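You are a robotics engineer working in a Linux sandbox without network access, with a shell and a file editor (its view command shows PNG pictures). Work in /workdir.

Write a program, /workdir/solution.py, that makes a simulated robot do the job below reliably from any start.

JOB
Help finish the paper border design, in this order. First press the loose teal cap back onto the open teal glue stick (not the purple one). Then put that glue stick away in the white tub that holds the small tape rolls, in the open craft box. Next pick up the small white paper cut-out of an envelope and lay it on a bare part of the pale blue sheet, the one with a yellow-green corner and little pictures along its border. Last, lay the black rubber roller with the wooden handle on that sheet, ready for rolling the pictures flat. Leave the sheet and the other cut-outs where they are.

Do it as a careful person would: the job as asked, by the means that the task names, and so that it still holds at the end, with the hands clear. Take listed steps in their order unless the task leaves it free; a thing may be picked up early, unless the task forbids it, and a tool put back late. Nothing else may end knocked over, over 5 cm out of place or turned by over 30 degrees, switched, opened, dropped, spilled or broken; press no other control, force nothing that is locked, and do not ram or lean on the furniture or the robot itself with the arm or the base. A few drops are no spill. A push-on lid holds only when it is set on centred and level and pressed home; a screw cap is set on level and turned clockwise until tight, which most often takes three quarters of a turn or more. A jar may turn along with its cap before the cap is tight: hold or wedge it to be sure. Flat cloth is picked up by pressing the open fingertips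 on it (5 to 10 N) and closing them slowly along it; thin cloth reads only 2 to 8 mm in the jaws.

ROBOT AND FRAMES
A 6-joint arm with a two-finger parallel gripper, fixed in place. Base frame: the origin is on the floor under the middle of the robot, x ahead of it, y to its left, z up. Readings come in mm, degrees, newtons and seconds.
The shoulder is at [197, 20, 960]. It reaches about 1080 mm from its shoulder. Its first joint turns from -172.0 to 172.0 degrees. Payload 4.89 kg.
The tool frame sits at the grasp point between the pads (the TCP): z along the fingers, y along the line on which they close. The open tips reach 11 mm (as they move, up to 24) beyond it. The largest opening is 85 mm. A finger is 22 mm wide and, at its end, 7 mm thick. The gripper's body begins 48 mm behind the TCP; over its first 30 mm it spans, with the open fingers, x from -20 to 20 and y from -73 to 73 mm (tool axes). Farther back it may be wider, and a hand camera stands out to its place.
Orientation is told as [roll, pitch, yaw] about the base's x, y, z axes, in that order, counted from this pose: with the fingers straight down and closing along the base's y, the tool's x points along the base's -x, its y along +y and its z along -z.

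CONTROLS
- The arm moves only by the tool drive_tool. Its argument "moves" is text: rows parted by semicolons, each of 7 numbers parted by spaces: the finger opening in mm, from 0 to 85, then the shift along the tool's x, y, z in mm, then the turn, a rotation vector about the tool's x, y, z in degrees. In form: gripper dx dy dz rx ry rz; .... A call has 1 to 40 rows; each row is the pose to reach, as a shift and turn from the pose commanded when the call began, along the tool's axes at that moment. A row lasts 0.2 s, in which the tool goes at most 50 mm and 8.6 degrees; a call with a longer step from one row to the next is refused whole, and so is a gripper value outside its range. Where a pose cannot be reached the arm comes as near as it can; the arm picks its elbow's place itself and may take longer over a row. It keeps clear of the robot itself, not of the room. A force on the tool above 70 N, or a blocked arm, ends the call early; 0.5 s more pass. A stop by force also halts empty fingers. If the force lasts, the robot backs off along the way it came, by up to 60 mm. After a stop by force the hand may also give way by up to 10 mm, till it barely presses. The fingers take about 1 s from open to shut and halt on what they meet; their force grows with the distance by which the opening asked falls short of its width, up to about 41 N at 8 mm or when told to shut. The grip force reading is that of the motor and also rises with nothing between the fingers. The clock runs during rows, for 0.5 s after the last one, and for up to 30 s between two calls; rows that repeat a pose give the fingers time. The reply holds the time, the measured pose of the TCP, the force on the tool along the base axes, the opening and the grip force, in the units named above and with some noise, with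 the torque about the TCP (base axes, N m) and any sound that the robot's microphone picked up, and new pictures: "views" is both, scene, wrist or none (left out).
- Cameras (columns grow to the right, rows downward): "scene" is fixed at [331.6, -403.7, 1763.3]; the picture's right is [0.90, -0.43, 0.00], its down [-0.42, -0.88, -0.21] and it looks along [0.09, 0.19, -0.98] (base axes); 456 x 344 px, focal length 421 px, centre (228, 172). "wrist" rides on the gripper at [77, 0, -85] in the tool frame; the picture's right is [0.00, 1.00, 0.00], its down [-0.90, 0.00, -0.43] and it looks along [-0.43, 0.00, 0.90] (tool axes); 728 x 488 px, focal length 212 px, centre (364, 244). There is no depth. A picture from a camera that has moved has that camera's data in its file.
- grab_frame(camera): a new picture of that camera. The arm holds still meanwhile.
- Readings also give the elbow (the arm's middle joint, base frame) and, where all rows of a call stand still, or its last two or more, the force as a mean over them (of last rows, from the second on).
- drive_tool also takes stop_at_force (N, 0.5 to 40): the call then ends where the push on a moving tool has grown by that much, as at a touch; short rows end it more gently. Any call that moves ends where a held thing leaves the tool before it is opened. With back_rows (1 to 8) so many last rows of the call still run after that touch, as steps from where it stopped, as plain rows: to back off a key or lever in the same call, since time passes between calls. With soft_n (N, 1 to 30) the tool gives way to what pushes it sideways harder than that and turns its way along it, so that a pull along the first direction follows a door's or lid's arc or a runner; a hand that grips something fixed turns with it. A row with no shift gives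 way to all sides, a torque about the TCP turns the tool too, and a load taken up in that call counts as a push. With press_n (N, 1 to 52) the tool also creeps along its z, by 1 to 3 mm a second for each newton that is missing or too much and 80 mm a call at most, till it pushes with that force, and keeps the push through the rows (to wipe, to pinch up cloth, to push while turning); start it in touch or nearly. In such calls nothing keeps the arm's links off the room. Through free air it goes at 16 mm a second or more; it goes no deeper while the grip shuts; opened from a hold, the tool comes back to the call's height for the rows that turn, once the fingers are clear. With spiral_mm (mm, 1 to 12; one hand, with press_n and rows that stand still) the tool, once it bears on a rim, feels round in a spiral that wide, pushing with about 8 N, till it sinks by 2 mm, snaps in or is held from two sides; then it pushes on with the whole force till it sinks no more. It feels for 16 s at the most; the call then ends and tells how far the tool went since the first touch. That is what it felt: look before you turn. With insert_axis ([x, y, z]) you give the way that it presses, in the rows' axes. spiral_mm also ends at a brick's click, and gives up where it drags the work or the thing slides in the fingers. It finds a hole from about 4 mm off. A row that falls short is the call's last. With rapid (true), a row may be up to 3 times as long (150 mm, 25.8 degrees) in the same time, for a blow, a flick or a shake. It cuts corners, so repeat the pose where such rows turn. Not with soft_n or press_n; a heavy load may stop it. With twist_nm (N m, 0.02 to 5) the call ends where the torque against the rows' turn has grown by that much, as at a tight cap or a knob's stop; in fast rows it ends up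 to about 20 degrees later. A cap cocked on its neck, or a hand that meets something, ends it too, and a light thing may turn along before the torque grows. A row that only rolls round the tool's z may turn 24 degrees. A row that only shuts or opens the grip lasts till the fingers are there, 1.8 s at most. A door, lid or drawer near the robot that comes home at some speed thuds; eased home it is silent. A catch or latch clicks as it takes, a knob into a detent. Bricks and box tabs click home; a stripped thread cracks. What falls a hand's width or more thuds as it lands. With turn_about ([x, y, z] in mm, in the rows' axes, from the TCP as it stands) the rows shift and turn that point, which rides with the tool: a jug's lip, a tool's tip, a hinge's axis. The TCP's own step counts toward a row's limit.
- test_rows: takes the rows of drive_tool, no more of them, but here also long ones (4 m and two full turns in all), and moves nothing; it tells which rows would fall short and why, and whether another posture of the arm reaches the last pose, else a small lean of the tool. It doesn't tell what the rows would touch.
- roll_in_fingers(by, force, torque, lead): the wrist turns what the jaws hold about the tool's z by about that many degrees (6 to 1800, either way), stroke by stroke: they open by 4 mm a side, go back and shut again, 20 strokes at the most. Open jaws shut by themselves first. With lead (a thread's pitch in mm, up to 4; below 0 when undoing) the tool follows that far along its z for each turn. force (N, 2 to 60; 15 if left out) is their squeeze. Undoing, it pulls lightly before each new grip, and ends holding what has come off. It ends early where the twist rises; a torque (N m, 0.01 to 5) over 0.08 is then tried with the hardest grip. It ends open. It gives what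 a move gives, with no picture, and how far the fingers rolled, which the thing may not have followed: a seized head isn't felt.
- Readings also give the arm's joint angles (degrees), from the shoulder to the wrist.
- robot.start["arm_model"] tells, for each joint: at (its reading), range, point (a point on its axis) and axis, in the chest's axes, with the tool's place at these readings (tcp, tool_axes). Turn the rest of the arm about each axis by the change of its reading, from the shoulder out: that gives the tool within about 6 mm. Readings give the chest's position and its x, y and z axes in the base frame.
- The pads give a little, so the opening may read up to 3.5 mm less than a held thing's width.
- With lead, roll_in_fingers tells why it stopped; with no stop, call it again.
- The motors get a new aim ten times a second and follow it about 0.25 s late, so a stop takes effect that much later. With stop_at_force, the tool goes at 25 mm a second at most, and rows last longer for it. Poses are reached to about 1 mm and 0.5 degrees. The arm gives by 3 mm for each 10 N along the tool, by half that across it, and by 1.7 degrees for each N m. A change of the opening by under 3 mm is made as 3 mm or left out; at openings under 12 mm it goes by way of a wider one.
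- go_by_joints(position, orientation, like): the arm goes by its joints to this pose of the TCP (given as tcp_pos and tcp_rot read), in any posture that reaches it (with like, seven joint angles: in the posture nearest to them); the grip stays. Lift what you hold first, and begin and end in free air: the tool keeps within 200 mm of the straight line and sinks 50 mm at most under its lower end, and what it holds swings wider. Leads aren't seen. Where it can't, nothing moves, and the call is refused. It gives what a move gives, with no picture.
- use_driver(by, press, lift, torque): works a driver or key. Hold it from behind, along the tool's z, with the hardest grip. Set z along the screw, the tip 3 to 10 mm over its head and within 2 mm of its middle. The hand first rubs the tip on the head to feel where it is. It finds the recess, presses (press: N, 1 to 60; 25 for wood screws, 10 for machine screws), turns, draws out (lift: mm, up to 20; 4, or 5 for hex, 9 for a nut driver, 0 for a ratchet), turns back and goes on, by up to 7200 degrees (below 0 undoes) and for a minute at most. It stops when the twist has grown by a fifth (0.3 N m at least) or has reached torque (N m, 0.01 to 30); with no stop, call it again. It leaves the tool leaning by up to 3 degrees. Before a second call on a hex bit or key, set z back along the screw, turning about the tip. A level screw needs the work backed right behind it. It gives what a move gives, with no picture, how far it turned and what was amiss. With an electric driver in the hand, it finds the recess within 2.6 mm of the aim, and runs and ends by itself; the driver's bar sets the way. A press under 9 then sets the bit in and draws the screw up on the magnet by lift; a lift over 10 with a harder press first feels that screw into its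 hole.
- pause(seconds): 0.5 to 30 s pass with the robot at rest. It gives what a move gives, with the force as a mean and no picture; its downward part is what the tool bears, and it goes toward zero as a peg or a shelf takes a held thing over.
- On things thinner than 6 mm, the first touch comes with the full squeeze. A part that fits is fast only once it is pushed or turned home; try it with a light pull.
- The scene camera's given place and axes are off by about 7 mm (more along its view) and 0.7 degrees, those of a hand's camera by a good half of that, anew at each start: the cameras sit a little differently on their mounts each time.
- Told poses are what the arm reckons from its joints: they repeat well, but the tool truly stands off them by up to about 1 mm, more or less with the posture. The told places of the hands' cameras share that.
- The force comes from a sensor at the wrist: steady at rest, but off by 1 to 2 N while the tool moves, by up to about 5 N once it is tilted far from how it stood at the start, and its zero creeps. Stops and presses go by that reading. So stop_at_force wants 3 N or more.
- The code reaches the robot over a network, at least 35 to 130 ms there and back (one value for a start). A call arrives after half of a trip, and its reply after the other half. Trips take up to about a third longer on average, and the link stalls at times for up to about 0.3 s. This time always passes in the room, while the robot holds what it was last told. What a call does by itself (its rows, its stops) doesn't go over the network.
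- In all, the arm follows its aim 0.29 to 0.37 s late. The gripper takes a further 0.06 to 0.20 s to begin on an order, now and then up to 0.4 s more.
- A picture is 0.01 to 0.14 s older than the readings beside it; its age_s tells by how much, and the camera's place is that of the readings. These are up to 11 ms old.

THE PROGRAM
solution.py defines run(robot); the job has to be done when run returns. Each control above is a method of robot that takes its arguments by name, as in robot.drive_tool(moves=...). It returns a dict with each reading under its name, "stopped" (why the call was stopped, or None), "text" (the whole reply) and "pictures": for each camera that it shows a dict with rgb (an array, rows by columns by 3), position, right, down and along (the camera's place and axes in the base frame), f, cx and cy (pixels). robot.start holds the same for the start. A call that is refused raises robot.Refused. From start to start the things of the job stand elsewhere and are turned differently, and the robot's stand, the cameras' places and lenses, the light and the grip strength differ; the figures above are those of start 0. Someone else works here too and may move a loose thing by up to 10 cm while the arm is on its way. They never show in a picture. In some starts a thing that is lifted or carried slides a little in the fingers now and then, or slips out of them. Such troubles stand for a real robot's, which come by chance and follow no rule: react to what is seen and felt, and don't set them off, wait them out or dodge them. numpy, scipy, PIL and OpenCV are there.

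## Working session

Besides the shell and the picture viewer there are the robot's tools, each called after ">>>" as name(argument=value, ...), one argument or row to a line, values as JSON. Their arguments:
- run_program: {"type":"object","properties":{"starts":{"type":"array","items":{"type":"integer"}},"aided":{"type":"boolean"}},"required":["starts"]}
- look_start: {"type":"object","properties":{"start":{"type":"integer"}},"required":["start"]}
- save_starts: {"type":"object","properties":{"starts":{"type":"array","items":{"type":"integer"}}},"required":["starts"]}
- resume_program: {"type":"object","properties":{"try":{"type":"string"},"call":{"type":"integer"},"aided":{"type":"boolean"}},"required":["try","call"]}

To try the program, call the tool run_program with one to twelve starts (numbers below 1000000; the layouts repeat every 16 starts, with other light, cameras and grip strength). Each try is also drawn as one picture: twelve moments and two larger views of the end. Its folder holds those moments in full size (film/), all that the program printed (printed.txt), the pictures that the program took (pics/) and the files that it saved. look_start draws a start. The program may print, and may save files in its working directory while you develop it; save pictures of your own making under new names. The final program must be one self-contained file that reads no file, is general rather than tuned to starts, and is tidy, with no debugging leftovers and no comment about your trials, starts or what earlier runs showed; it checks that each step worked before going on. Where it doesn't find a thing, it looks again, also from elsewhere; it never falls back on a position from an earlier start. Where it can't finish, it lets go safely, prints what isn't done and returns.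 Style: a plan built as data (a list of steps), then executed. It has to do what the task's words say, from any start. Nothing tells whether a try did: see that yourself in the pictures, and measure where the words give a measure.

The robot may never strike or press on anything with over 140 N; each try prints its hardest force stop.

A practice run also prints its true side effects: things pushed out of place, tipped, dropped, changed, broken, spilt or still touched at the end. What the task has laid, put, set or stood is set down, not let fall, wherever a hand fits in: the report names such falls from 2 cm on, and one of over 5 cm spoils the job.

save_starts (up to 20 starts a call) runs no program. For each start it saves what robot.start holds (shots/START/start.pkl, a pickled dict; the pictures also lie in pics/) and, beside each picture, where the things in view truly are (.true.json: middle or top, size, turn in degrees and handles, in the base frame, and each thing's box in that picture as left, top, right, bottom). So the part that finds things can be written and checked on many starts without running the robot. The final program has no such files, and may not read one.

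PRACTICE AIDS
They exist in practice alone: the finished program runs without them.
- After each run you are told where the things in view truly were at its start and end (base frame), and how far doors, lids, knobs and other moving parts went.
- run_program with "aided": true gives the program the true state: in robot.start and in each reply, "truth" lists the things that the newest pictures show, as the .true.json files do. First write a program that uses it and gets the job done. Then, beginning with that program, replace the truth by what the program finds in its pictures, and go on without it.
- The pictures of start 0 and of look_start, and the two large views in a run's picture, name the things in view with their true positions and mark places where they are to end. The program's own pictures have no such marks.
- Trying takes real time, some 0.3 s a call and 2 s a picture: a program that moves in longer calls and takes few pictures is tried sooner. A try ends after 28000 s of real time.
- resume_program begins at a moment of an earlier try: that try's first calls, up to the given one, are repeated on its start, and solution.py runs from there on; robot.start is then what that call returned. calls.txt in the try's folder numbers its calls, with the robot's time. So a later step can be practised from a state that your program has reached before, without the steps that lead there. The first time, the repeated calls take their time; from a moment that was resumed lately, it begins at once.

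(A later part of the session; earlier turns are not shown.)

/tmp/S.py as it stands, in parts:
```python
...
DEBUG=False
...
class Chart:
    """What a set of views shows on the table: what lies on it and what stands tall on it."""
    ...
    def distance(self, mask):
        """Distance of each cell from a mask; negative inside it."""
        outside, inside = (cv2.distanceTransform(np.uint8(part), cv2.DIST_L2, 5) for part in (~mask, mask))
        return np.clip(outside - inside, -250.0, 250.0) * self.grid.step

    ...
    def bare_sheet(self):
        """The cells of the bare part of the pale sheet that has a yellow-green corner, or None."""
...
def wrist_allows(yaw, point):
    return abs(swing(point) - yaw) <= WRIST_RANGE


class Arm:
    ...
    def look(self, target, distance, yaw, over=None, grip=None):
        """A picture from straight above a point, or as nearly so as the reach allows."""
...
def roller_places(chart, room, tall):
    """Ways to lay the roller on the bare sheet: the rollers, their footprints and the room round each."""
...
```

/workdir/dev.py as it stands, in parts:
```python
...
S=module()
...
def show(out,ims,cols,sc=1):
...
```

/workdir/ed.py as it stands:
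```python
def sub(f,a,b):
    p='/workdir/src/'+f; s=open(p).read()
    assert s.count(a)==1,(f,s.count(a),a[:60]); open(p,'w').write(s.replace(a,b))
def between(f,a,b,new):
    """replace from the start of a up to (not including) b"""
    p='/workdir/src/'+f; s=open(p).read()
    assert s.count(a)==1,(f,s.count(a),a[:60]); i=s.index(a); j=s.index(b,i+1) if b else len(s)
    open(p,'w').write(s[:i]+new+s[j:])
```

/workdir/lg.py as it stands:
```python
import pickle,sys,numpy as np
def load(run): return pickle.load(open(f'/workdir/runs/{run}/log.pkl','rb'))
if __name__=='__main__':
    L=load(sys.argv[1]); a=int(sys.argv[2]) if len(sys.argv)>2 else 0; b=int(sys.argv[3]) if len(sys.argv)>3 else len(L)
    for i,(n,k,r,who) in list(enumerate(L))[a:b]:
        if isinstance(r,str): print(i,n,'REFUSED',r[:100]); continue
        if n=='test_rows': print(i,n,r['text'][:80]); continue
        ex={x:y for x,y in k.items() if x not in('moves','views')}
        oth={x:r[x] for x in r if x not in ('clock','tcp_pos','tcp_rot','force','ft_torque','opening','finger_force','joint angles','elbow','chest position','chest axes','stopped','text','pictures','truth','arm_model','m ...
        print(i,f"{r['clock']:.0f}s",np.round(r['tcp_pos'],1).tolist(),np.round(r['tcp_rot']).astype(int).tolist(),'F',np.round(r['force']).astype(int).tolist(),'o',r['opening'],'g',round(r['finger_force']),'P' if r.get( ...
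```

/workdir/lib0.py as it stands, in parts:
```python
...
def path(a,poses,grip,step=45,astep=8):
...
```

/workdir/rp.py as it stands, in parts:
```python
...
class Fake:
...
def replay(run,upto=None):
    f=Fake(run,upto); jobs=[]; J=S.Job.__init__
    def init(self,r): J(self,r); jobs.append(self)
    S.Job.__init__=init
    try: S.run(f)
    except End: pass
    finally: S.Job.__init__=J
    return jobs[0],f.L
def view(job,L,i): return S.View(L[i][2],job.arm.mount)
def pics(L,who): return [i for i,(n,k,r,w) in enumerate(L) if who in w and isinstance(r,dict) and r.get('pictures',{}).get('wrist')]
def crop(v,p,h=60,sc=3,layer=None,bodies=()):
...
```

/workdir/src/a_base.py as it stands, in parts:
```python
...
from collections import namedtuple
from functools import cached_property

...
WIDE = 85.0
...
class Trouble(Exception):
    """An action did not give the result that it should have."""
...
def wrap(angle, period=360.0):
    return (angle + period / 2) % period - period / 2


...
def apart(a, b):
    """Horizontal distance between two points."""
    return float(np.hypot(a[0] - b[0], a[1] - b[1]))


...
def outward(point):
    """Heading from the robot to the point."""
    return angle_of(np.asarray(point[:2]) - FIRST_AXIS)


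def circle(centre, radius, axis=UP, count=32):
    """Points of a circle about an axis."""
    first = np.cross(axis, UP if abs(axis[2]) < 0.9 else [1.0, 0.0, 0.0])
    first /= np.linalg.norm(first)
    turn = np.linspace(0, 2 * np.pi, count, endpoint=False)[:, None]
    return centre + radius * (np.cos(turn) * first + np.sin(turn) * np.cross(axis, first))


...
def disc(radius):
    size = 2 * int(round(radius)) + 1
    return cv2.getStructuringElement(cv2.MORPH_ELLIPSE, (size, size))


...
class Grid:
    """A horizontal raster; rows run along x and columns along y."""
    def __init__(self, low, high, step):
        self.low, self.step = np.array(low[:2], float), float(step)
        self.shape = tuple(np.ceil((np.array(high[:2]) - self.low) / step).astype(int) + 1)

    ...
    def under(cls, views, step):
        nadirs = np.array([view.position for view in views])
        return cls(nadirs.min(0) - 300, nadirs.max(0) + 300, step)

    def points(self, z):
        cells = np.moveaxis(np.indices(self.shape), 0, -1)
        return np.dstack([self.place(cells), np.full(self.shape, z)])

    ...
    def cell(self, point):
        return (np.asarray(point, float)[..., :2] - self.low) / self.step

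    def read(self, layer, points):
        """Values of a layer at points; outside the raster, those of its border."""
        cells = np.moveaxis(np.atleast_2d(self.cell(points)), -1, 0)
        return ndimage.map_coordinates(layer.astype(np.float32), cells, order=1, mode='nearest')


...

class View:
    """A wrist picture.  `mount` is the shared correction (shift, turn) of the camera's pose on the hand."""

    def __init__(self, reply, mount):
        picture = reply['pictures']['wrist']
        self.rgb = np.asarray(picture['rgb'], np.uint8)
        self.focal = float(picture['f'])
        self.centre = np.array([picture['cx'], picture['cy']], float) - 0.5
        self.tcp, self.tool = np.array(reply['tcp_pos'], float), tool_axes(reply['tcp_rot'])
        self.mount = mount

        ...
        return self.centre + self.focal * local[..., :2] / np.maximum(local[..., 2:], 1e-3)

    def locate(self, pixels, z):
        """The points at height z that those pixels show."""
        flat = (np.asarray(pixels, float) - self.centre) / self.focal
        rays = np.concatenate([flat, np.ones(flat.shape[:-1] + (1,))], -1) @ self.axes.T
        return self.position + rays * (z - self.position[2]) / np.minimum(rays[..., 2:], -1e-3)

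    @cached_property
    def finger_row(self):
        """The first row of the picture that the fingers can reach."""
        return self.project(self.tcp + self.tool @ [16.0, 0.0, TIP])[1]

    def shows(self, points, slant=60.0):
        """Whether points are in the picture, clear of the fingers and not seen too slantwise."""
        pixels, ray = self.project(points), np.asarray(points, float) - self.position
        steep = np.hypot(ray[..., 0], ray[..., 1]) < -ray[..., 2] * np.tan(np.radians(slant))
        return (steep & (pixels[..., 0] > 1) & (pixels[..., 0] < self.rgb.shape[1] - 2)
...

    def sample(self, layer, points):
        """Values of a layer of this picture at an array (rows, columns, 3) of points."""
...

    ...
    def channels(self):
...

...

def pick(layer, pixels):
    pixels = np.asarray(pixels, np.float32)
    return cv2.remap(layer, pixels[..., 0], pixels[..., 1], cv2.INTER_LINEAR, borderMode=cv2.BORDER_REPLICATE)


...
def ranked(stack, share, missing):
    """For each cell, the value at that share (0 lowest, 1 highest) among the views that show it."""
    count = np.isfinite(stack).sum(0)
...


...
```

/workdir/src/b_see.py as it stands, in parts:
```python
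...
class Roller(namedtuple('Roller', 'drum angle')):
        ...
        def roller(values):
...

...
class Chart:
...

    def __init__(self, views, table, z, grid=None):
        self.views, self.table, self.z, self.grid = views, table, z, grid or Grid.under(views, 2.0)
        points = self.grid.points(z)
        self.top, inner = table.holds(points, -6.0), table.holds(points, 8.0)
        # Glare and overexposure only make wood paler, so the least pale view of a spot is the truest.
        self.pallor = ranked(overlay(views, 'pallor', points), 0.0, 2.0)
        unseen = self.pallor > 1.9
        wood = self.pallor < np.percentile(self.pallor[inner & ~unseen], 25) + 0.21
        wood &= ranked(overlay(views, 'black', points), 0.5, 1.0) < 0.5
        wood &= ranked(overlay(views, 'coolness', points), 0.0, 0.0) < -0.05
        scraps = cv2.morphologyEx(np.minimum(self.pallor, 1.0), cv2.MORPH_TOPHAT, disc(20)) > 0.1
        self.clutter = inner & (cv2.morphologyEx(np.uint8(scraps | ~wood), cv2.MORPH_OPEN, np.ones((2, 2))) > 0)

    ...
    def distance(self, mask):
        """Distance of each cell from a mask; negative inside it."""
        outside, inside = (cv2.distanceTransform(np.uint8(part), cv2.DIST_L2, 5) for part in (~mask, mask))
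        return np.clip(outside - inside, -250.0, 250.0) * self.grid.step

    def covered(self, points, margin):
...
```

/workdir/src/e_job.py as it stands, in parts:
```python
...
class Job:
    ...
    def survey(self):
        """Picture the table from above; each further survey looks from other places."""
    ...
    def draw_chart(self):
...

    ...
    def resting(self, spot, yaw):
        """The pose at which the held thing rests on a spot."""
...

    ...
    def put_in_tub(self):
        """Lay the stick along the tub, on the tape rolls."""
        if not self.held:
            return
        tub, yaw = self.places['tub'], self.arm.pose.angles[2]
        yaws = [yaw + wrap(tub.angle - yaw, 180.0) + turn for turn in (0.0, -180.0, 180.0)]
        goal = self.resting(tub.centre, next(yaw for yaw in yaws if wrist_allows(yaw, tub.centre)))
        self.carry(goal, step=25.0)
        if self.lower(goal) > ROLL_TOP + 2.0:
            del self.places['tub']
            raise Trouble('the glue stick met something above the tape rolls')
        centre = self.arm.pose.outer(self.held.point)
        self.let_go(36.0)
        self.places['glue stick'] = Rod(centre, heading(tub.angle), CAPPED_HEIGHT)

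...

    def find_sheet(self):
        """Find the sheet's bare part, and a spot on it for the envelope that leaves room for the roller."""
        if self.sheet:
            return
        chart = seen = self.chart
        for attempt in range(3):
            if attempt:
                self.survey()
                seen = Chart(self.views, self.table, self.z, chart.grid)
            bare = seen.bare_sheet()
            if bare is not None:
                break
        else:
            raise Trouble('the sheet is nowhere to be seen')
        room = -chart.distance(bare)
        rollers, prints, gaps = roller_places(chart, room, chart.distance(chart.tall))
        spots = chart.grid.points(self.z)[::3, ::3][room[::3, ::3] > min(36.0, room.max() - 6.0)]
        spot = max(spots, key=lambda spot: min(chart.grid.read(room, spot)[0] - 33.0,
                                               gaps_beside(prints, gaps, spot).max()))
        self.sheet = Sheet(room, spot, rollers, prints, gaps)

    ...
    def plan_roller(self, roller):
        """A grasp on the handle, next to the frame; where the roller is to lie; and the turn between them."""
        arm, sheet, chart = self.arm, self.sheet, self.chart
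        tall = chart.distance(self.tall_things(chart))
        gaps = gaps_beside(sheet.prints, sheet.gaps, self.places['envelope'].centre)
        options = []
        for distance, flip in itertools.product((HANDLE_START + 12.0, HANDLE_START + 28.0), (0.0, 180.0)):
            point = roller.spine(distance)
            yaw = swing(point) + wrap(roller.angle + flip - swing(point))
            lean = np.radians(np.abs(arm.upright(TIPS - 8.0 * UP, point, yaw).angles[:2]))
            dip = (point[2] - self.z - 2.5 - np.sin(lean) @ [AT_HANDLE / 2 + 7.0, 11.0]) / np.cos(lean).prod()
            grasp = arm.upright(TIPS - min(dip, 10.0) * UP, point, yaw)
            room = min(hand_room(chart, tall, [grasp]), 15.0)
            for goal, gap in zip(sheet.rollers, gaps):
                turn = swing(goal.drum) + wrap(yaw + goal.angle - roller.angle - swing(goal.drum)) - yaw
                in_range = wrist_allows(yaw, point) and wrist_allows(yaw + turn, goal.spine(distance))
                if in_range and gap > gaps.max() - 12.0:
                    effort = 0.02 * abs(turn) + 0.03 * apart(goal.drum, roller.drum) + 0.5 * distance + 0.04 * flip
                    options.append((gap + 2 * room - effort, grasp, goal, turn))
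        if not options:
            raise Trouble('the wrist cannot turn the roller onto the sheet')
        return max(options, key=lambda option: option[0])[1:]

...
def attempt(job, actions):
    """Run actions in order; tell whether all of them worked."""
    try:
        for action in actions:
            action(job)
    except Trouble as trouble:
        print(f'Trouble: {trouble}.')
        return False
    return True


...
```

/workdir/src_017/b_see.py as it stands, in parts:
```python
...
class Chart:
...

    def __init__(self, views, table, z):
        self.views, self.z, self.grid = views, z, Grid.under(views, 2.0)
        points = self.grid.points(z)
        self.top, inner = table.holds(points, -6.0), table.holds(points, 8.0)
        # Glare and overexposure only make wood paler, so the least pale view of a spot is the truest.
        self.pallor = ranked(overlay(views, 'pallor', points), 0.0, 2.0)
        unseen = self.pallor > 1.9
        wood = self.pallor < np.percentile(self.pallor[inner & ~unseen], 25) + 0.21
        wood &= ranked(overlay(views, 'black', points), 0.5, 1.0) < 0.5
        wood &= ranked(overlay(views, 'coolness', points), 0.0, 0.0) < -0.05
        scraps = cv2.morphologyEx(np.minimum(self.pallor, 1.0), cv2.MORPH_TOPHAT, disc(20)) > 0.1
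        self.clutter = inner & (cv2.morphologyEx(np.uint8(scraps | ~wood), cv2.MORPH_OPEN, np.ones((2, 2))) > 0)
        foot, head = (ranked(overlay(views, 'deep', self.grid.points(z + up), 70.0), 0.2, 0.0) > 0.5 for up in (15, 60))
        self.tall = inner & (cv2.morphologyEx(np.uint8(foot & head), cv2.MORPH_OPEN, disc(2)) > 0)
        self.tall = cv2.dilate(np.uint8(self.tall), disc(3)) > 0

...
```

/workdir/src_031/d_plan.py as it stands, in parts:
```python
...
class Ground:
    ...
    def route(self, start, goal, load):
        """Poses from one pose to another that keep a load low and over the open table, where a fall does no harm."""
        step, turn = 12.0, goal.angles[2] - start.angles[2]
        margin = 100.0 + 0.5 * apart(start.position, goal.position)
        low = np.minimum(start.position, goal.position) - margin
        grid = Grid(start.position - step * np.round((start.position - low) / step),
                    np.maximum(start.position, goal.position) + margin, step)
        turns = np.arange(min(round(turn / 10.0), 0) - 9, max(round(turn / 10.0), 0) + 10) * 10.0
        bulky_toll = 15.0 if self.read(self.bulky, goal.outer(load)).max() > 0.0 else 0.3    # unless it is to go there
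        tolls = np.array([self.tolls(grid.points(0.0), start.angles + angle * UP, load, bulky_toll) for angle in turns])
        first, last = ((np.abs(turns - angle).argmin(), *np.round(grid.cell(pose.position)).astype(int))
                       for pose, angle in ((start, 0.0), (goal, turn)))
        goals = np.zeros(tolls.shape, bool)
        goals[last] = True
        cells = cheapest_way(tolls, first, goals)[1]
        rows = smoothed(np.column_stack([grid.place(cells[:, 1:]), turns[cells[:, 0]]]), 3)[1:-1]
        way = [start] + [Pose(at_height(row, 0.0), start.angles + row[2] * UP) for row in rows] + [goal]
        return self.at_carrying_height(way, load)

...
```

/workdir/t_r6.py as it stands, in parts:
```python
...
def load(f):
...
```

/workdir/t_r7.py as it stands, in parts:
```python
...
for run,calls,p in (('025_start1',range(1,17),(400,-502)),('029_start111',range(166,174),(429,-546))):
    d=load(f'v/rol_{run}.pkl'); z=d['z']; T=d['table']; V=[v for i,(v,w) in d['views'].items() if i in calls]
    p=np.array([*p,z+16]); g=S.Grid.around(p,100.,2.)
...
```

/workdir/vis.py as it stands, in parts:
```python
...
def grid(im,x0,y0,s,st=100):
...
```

View /workdir/runs/032_start200/film.png

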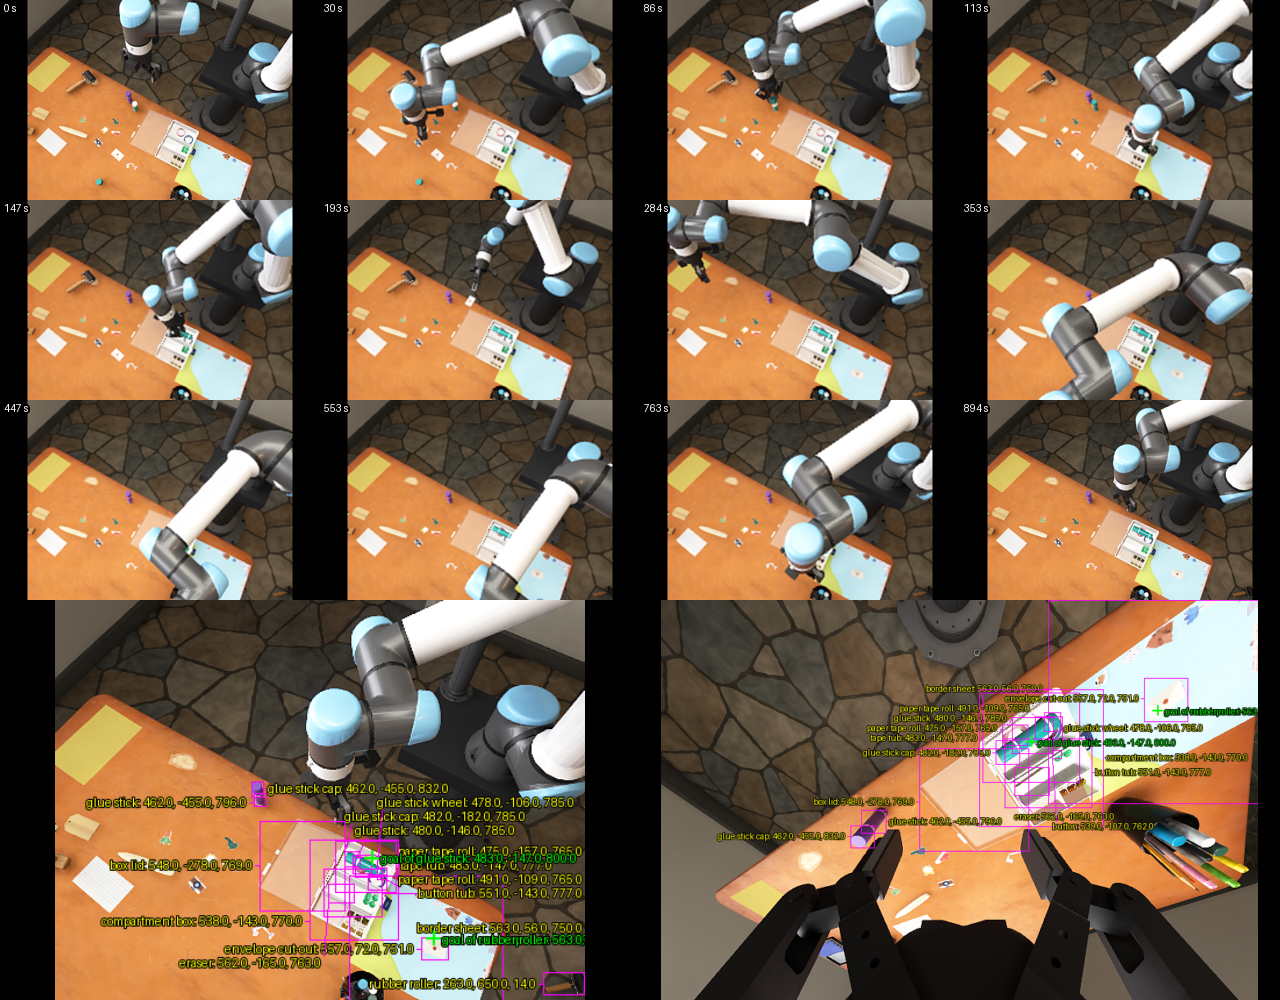

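```bash
cd /workdir; cat > t_sh.py <<'E'
from rp import *
import os,io,contextlib,resource
for d in sys.argv[1:]:
    run=os.path.basename(d)
    with contextlib.redirect_stdout(io.StringIO()):
        job,L=replay(run,14)
    V=job.views
    pickle.dump(dict(z=job.z,table=(tuple(job.table.edge),job.table.depth,job.table.sides),mount=job.arm.mount.copy(),
        replies={i:(dict(tcp_pos=L[i][2]['tcp_pos'],tcp_rot=L[i][2]['tcp_rot'],pictures={'wrist':L[i][2]['pictures']['wrist']}),L[i][3]) for i in range(1,14) if L[i][2].get('pictures',{}).get('wrist')}),open(f'v/rol_{run}.pkl','wb'))
    print(run,resource.getrusage(resource.RUSAGE_SELF).ru_maxrss//1024,'MB',flush=True)
E
python3 t_sh.py 032_start200 032_start201 032_start202 032_start204
cat > t_sh2.py <<'E'
from t_r6 import *
ims=[]
for f in sorted(glob.glob('v/rol_*.pkl')):
    if len(sys.argv)>1 and not any(a in f for a in sys.argv[1:]): continue
    d=load(f); z=d['z']; T=d['table']
    V=[v for i,(v,w) in d['views'].items() if i<14]
    c=S.Chart(V,T,z); b=c.bare_sheet()
    room=-c.distance(b); ro,pr,g=S.roller_places(c,room,c.distance(c.tall))
    print(f[6:-4],'area',b.sum()*4,'room',room.max().round(),'gap',g.max().round(),flush=True)
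    pts=c.grid.points(z); rgb=np.dstack([S.ranked(np.array([np.where(v.shows(pts),v.sample(v.channels[k],pts),np.nan) for v in V]),.5,0) for k in range(3)]).clip(0,255).astype(np.uint8)
    rgb[b&(cv2.erode(np.uint8(b),S.disc(1))==0)]=(255,0,0)
    for p in c.grid.cell(pr[g.argmax()]): cv2.circle(rgb,(int(p[1]),int(p[0])),1,(0,0,0),-1)
    r0,c0=c.grid.cell(np.array([330,-200.])).astype(int)
    ims.append(rgb[r0:r0+230,c0:c0+250])
show('v/a.png',ims,5,1.2 if len(ims)>5 else 2)
E
python3 t_sh2.py
```

```text
032_start200 614 MB
032_start201 884 MB
032_start202 884 MB
032_start204 884 MB
025_start0 area 36820 room 85.0 gap 28.0
025_start1 area 36984 room 87.0 gap 29.0
025_start2 area 36092 room 86.0 gap 29.0
025_start3 area 36600 room 86.0 gap 28.0
026_start1 area 37108 room 86.0 gap 29.0
026_start3 area 36548 room 86.0 gap 28.0
026_start4 area 35460 room 86.0 gap 26.0
026_start8 area 35616 room 85.0 gap 29.0
029_start109 area 36336 room 86.0 gap 30.0
029_start110 area 36804 room 86.0 gap 30.0
029_start111 area 36512 room 86.0 gap 29.0
029_start112 area 35392 room 86.0 gap 29.0
029_start113 area 35860 room 86.0 gap 27.0
029_start114 area 36624 room 85.0 gap 31.0
029_start115 area 37268 room 86.0 gap 31.0
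029_start116 area 36096 room 86.0 gap 28.0
032_start200 area 35680 room 91.0 gap 53.0
032_start201 area 35832 room 86.0 gap 28.0
032_start202 area 35496 room 84.0 gap 25.0
032_start204 area 36592 room 86.0 gap 30.0
```

View /workdir/v/a.png

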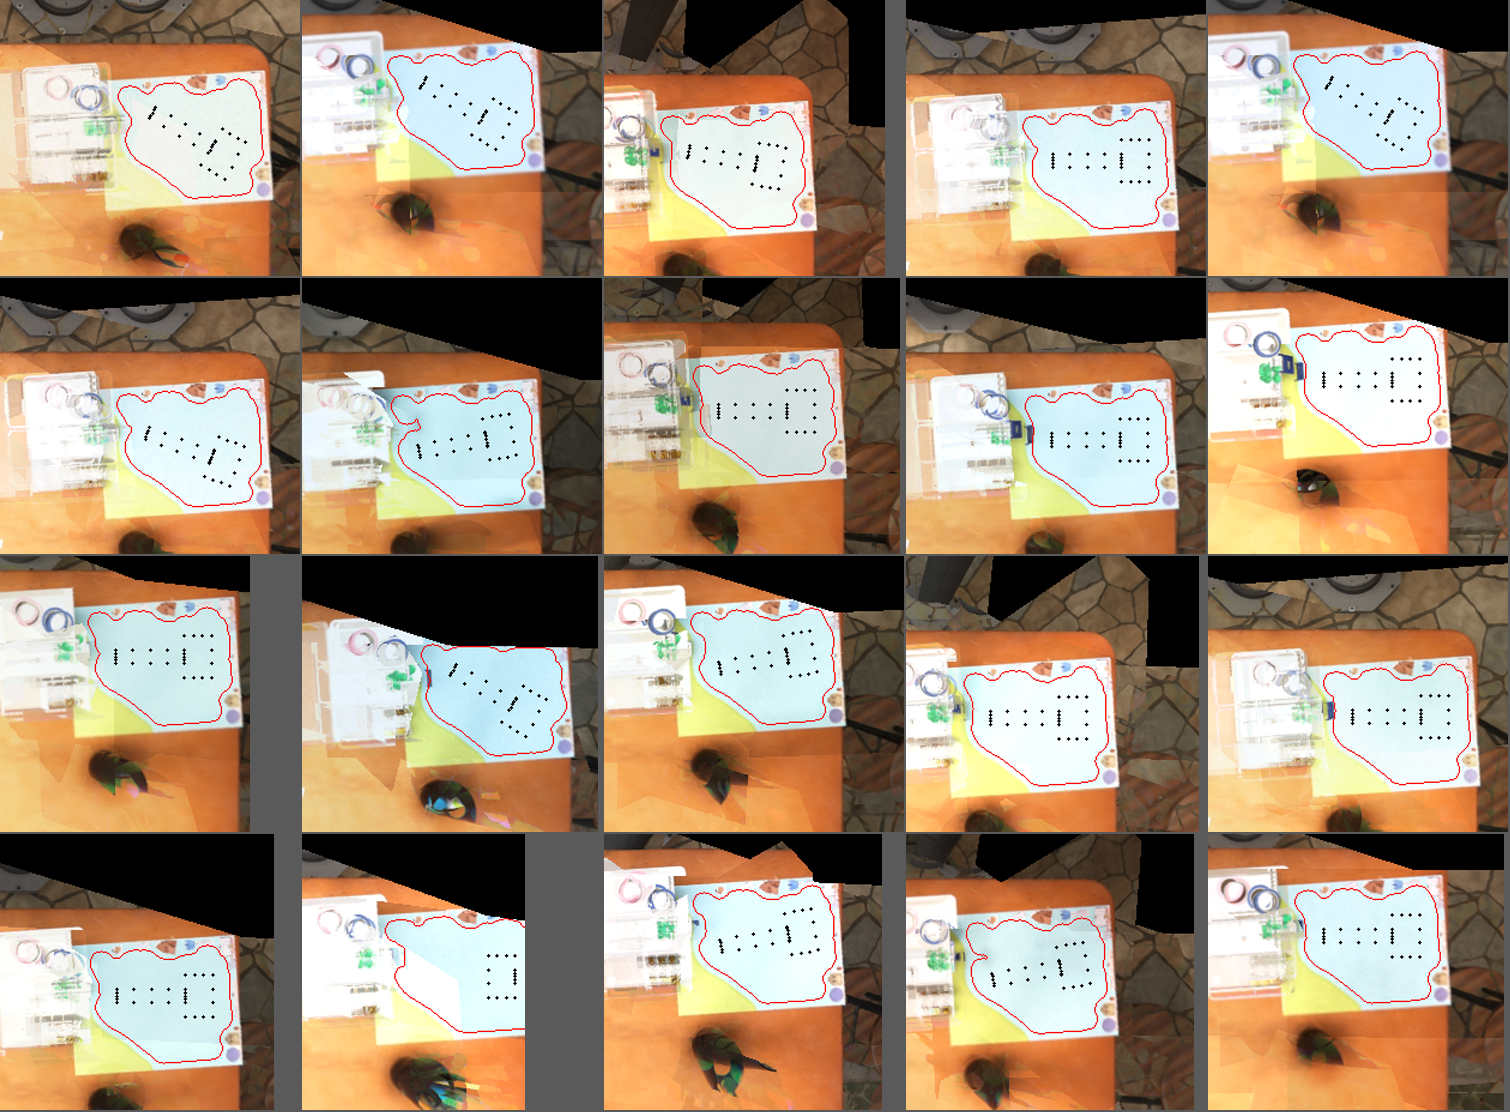

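```bash
cd /workdir; cat > t_mem.py <<'E'
from rp import *
import tracemalloc,rp
run=sys.argv[1]
f=Fake(run); 
class M:
    Refused=f.Refused; start=f.start
    def __getattr__(s,n):
        g=getattr(f,n)
        def h(**k):
            cur,peak=tracemalloc.get_traced_memory(); tracemalloc.reset_peak(); t=time.process_time()
            if peak>cur+40e6 or t-M.t>2: print(f.i+1,f.L[f.i+1][3][:50],'cur',cur//10**6,'peak',peak//10**6,f'{t-M.t:.1f}s',flush=True)
            M.t=t
            return g(**k)
        return h
M.t=time.process_time()
tracemalloc.start()
try: S.run(M())
except End: pass
E
python3 t_mem.py 032_start204
```

```text
7 calibrate_camera cur 126 peak 155 4.7s
11 calibrate_camera cur 191 peak 252 5.7s
Done: look over the table.
14 look<look_about<close_look<locate<locate_rod cur 195 peak 300 12.6s
17 look<look_about<close_look<locate<locate_rod cur 221 peak 261 4.1s
22 carry<see_neck<set_cap_on cur 220 peak 293 1.5s
Done: press the cap onto the teal glue stick.
37 look<close_look<locate<find_tub cur 232 peak 332 0.8s
40 take_across<take_aslant<take_stick cur 232 peak 258 2.4s
45 carry<put_in_tub cur 232 peak 277 0.7s
Done: put the glue stick in the tape tub.
50 look<close_look<locate<find_envelope<slide_envelop cur 248 peak 303 4.7s
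54 slide_envelope cur 249 peak 354 0.7s
Done: lay the envelope on the sheet.
77 look<close_look<locate<find_roller<take_roller cur 249 peak 266 3.0s
78 take_roller cur 249 peak 266 4.0s
81 carry<lay_roller cur 249 peak 678 4.1s
Done: lay the roller on the sheet.
```

```bash
cd /workdir; cat > e1.py <<'E'
from ed import *
import re
p='/workdir/src/a_base.py'; s=open(p).read()
s=s.replace('from functools import cached_property','from functools import cached_property, lru_cache')
a=s.index('    @cached_property\n    def channels'); b=s.index('def pick(')
s=s[:a]+s[a:b].replace('@cached_property','@picture_layer')+s[b:]
s=s.replace('''class View:
''','''def picture_layer(compute):
    """A property that is kept only for the few views last asked, to spare memory."""
    return property(lru_cache(maxsize=4)(compute))


class View:
''')
open(p,'w').write(s)
sub('d_plan.py','''        margin = 100.0 + 0.5 * apart(start.position, goal.position)
        low = np.minimum(start.position, goal.position) - margin
        grid = Grid(start.position - step * np.round((start.position - low) / step),
                    np.maximum(start.position, goal.position) + margin, step)
''','''        ends, points = np.array([start.position, goal.position]), self.chart.grid.points(0.0)
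        detour = sum(np.linalg.norm((points - end)[..., :2], axis=-1) for end in ends) / (apart(*ends) + 150.0)
        area = np.vstack([points[self.chart.top & (detour < 1.6)], ends - step, ends + step])
        grid = Grid(start.position - step * np.round((start.position - area.min(0)) / step), area.max(0), step)
''')
sub('b_see.py','''        """Distance of each cell from a mask; negative inside it."""
        outside, inside = (cv2.distanceTransform(np.uint8(part), cv2.DIST_L2, 5) for part in (~mask, mask))
        return np.clip(outside - inside, -250.0, 250.0) * self.grid.step
''','''        """Distance of each cell from a mask; negative inside it.  The mask ends where the chart does."""
        mask = np.pad(mask, 1)
        outside, inside = (cv2.distanceTransform(np.uint8(part), cv2.DIST_L2, 5) for part in (~mask, mask))
        return np.clip(outside - inside, -250.0, 250.0)[1:-1, 1:-1] * self.grid.step
''')
between('e_job.py','    def find_sheet(self):','        room = -chart.distance(bare)','''    def find_sheet(self):
        """Find the sheet's bare part, and a spot on it for the envelope that leaves room for the roller."""
        if self.sheet:
            return
        for attempt in range(3):
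            if attempt:
                self.survey()
            seen = Chart(self.views, self.table, self.z)
            bare = seen.bare_sheet()
            if bare is not None:
                middle = seen.grid.points(self.z)[bare].mean(0)
                self.views.append(self.arm.look(middle, 340.0, outward(middle), grip=WIDE))
                self.draw_chart()
                bare = self.chart.bare_sheet()
            if bare is not None:
                break
        else:
            raise Trouble('the sheet is nowhere to be seen')
        chart = self.chart
''')
sub('e_job.py',"if in_range and gap > gaps.max() - 12.0:","if in_range and gap > max(gaps.max() - 12.0, -20.0):")
sub('b_see.py',"    def __init__(self, views, table, z, grid=None):\n        self.views, self.table, self.z, self.grid = views, table, z, grid or Grid.under(views, 2.0)","    def __init__(self, views, table, z):\n        self.views, self.table, self.z, self.grid = list(views), table, z, Grid.under(views, 2.0)")
E
python3 e1.py; grep -n "Chart(" src/*.py; python3 t_mem.py 032_start204 2>&1 | head -20
```

```text
src/e_job.py:46:        chart = self.chart = Chart(self.views, self.table, self.z)
src/e_job.py:498:            seen = Chart(self.views, self.table, self.z)
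src/e_job.py:578:        chart = Chart(views if len(views) > 1 else views + self.views, self.table, self.z)
7 calibrate_camera cur 89 peak 118 5.7s
11 calibrate_camera cur 99 peak 198 6.0s
Done: look over the table.
14 look<look_about<close_look<locate<locate_rod cur 90 peak 208 13.4s
17 look<look_about<close_look<locate<locate_rod cur 102 peak 141 4.5s
22 carry<see_neck<set_cap_on cur 100 peak 187 1.3s
Done: press the cap onto the teal glue stick.
37 look<close_look<locate<find_tub cur 106 peak 205 0.8s
40 take_across<take_aslant<take_stick cur 106 peak 115 2.3s
45 carry<put_in_tub cur 106 peak 154 0.6s
Done: put the glue stick in the tape tub.
50 look<close_look<locate<find_envelope<slide_envelop cur 114 peak 171 1.8s
51 look<way_to_edge<slide_envelope cur 115 peak 174 7.5s
Traceback (most recent call last):
  File "/workdir/t_mem.py", line 17, in <module>
    try: S.run(M())
         ~~~~~^^^^^
  File "/tmp/S.py", line 2065, in run
    if attempt(job, step.actions):
       ~~~~~~~^^^^^^^^^^^^^^^^^^^
```

```bash
cd /workdir; cat > e1.py <<'E'
from ed import *
sub('d_plan.py','(detour < 1.6)','(detour < 1.35)')
sub('e_job.py','''    """Run actions in order; tell whether all of them worked."""
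''','''    """Run actions in order; tell whether all of them worked.  A search that comes up empty is trouble, too."""
''')
sub('e_job.py',"    except Trouble as trouble:\n        print(f'Trouble: {trouble}.')\n","    except (Trouble, ValueError, IndexError) as trouble:\n        if DEBUG or not isinstance(trouble, Trouble): import traceback; print(traceback.format_exc()[-600:])\n        print(f'Trouble: {trouble}.')\n")
sub('e_job.py','''        yaws = [yaw + wrap(tub.angle - yaw, 180.0) + turn for turn in (0.0, -180.0, 180.0)]
        goal = self.resting(tub.centre, next(yaw for yaw in yaws if wrist_allows(yaw, tub.centre)))
''','''        yaws = [yaw + wrap(tub.angle - yaw, 180.0) + turn for turn in (0.0, -180.0, 180.0)]
        goal = self.resting(tub.centre, max(yaws, key=lambda yaw: wrist_allows(yaw, tub.centre)))
''')
E
python3 e1.py; python3 build.py; grep -n "next(" src/*.py; (for i in $(seq 1 400); do echo $(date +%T) $(free -m | awk 'NR==2{print $3}') $(ps -eo rss,comm --sort=-rss | awk 'NR>1&&NR<6{printf "%d:%s ",$1/1024,$2}'); sleep 3; done > /tmp/mem.log 2>&1 &) ; sleep 1; cat /tmp/mem.log
```

```text
2091 lines
src/c_arm.py:111:            count = next((k for k, angle in enumerate(turned) if angle > 120.0), len(turned))
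src/e_job.py:147:            rod = next(iter(pick_from(views, Grid.around(point, 170.0, 2.0), 0.5, rises)), None)
03:18:27 335 19:python3.13 13:process_api 3:bash 3:ps
```

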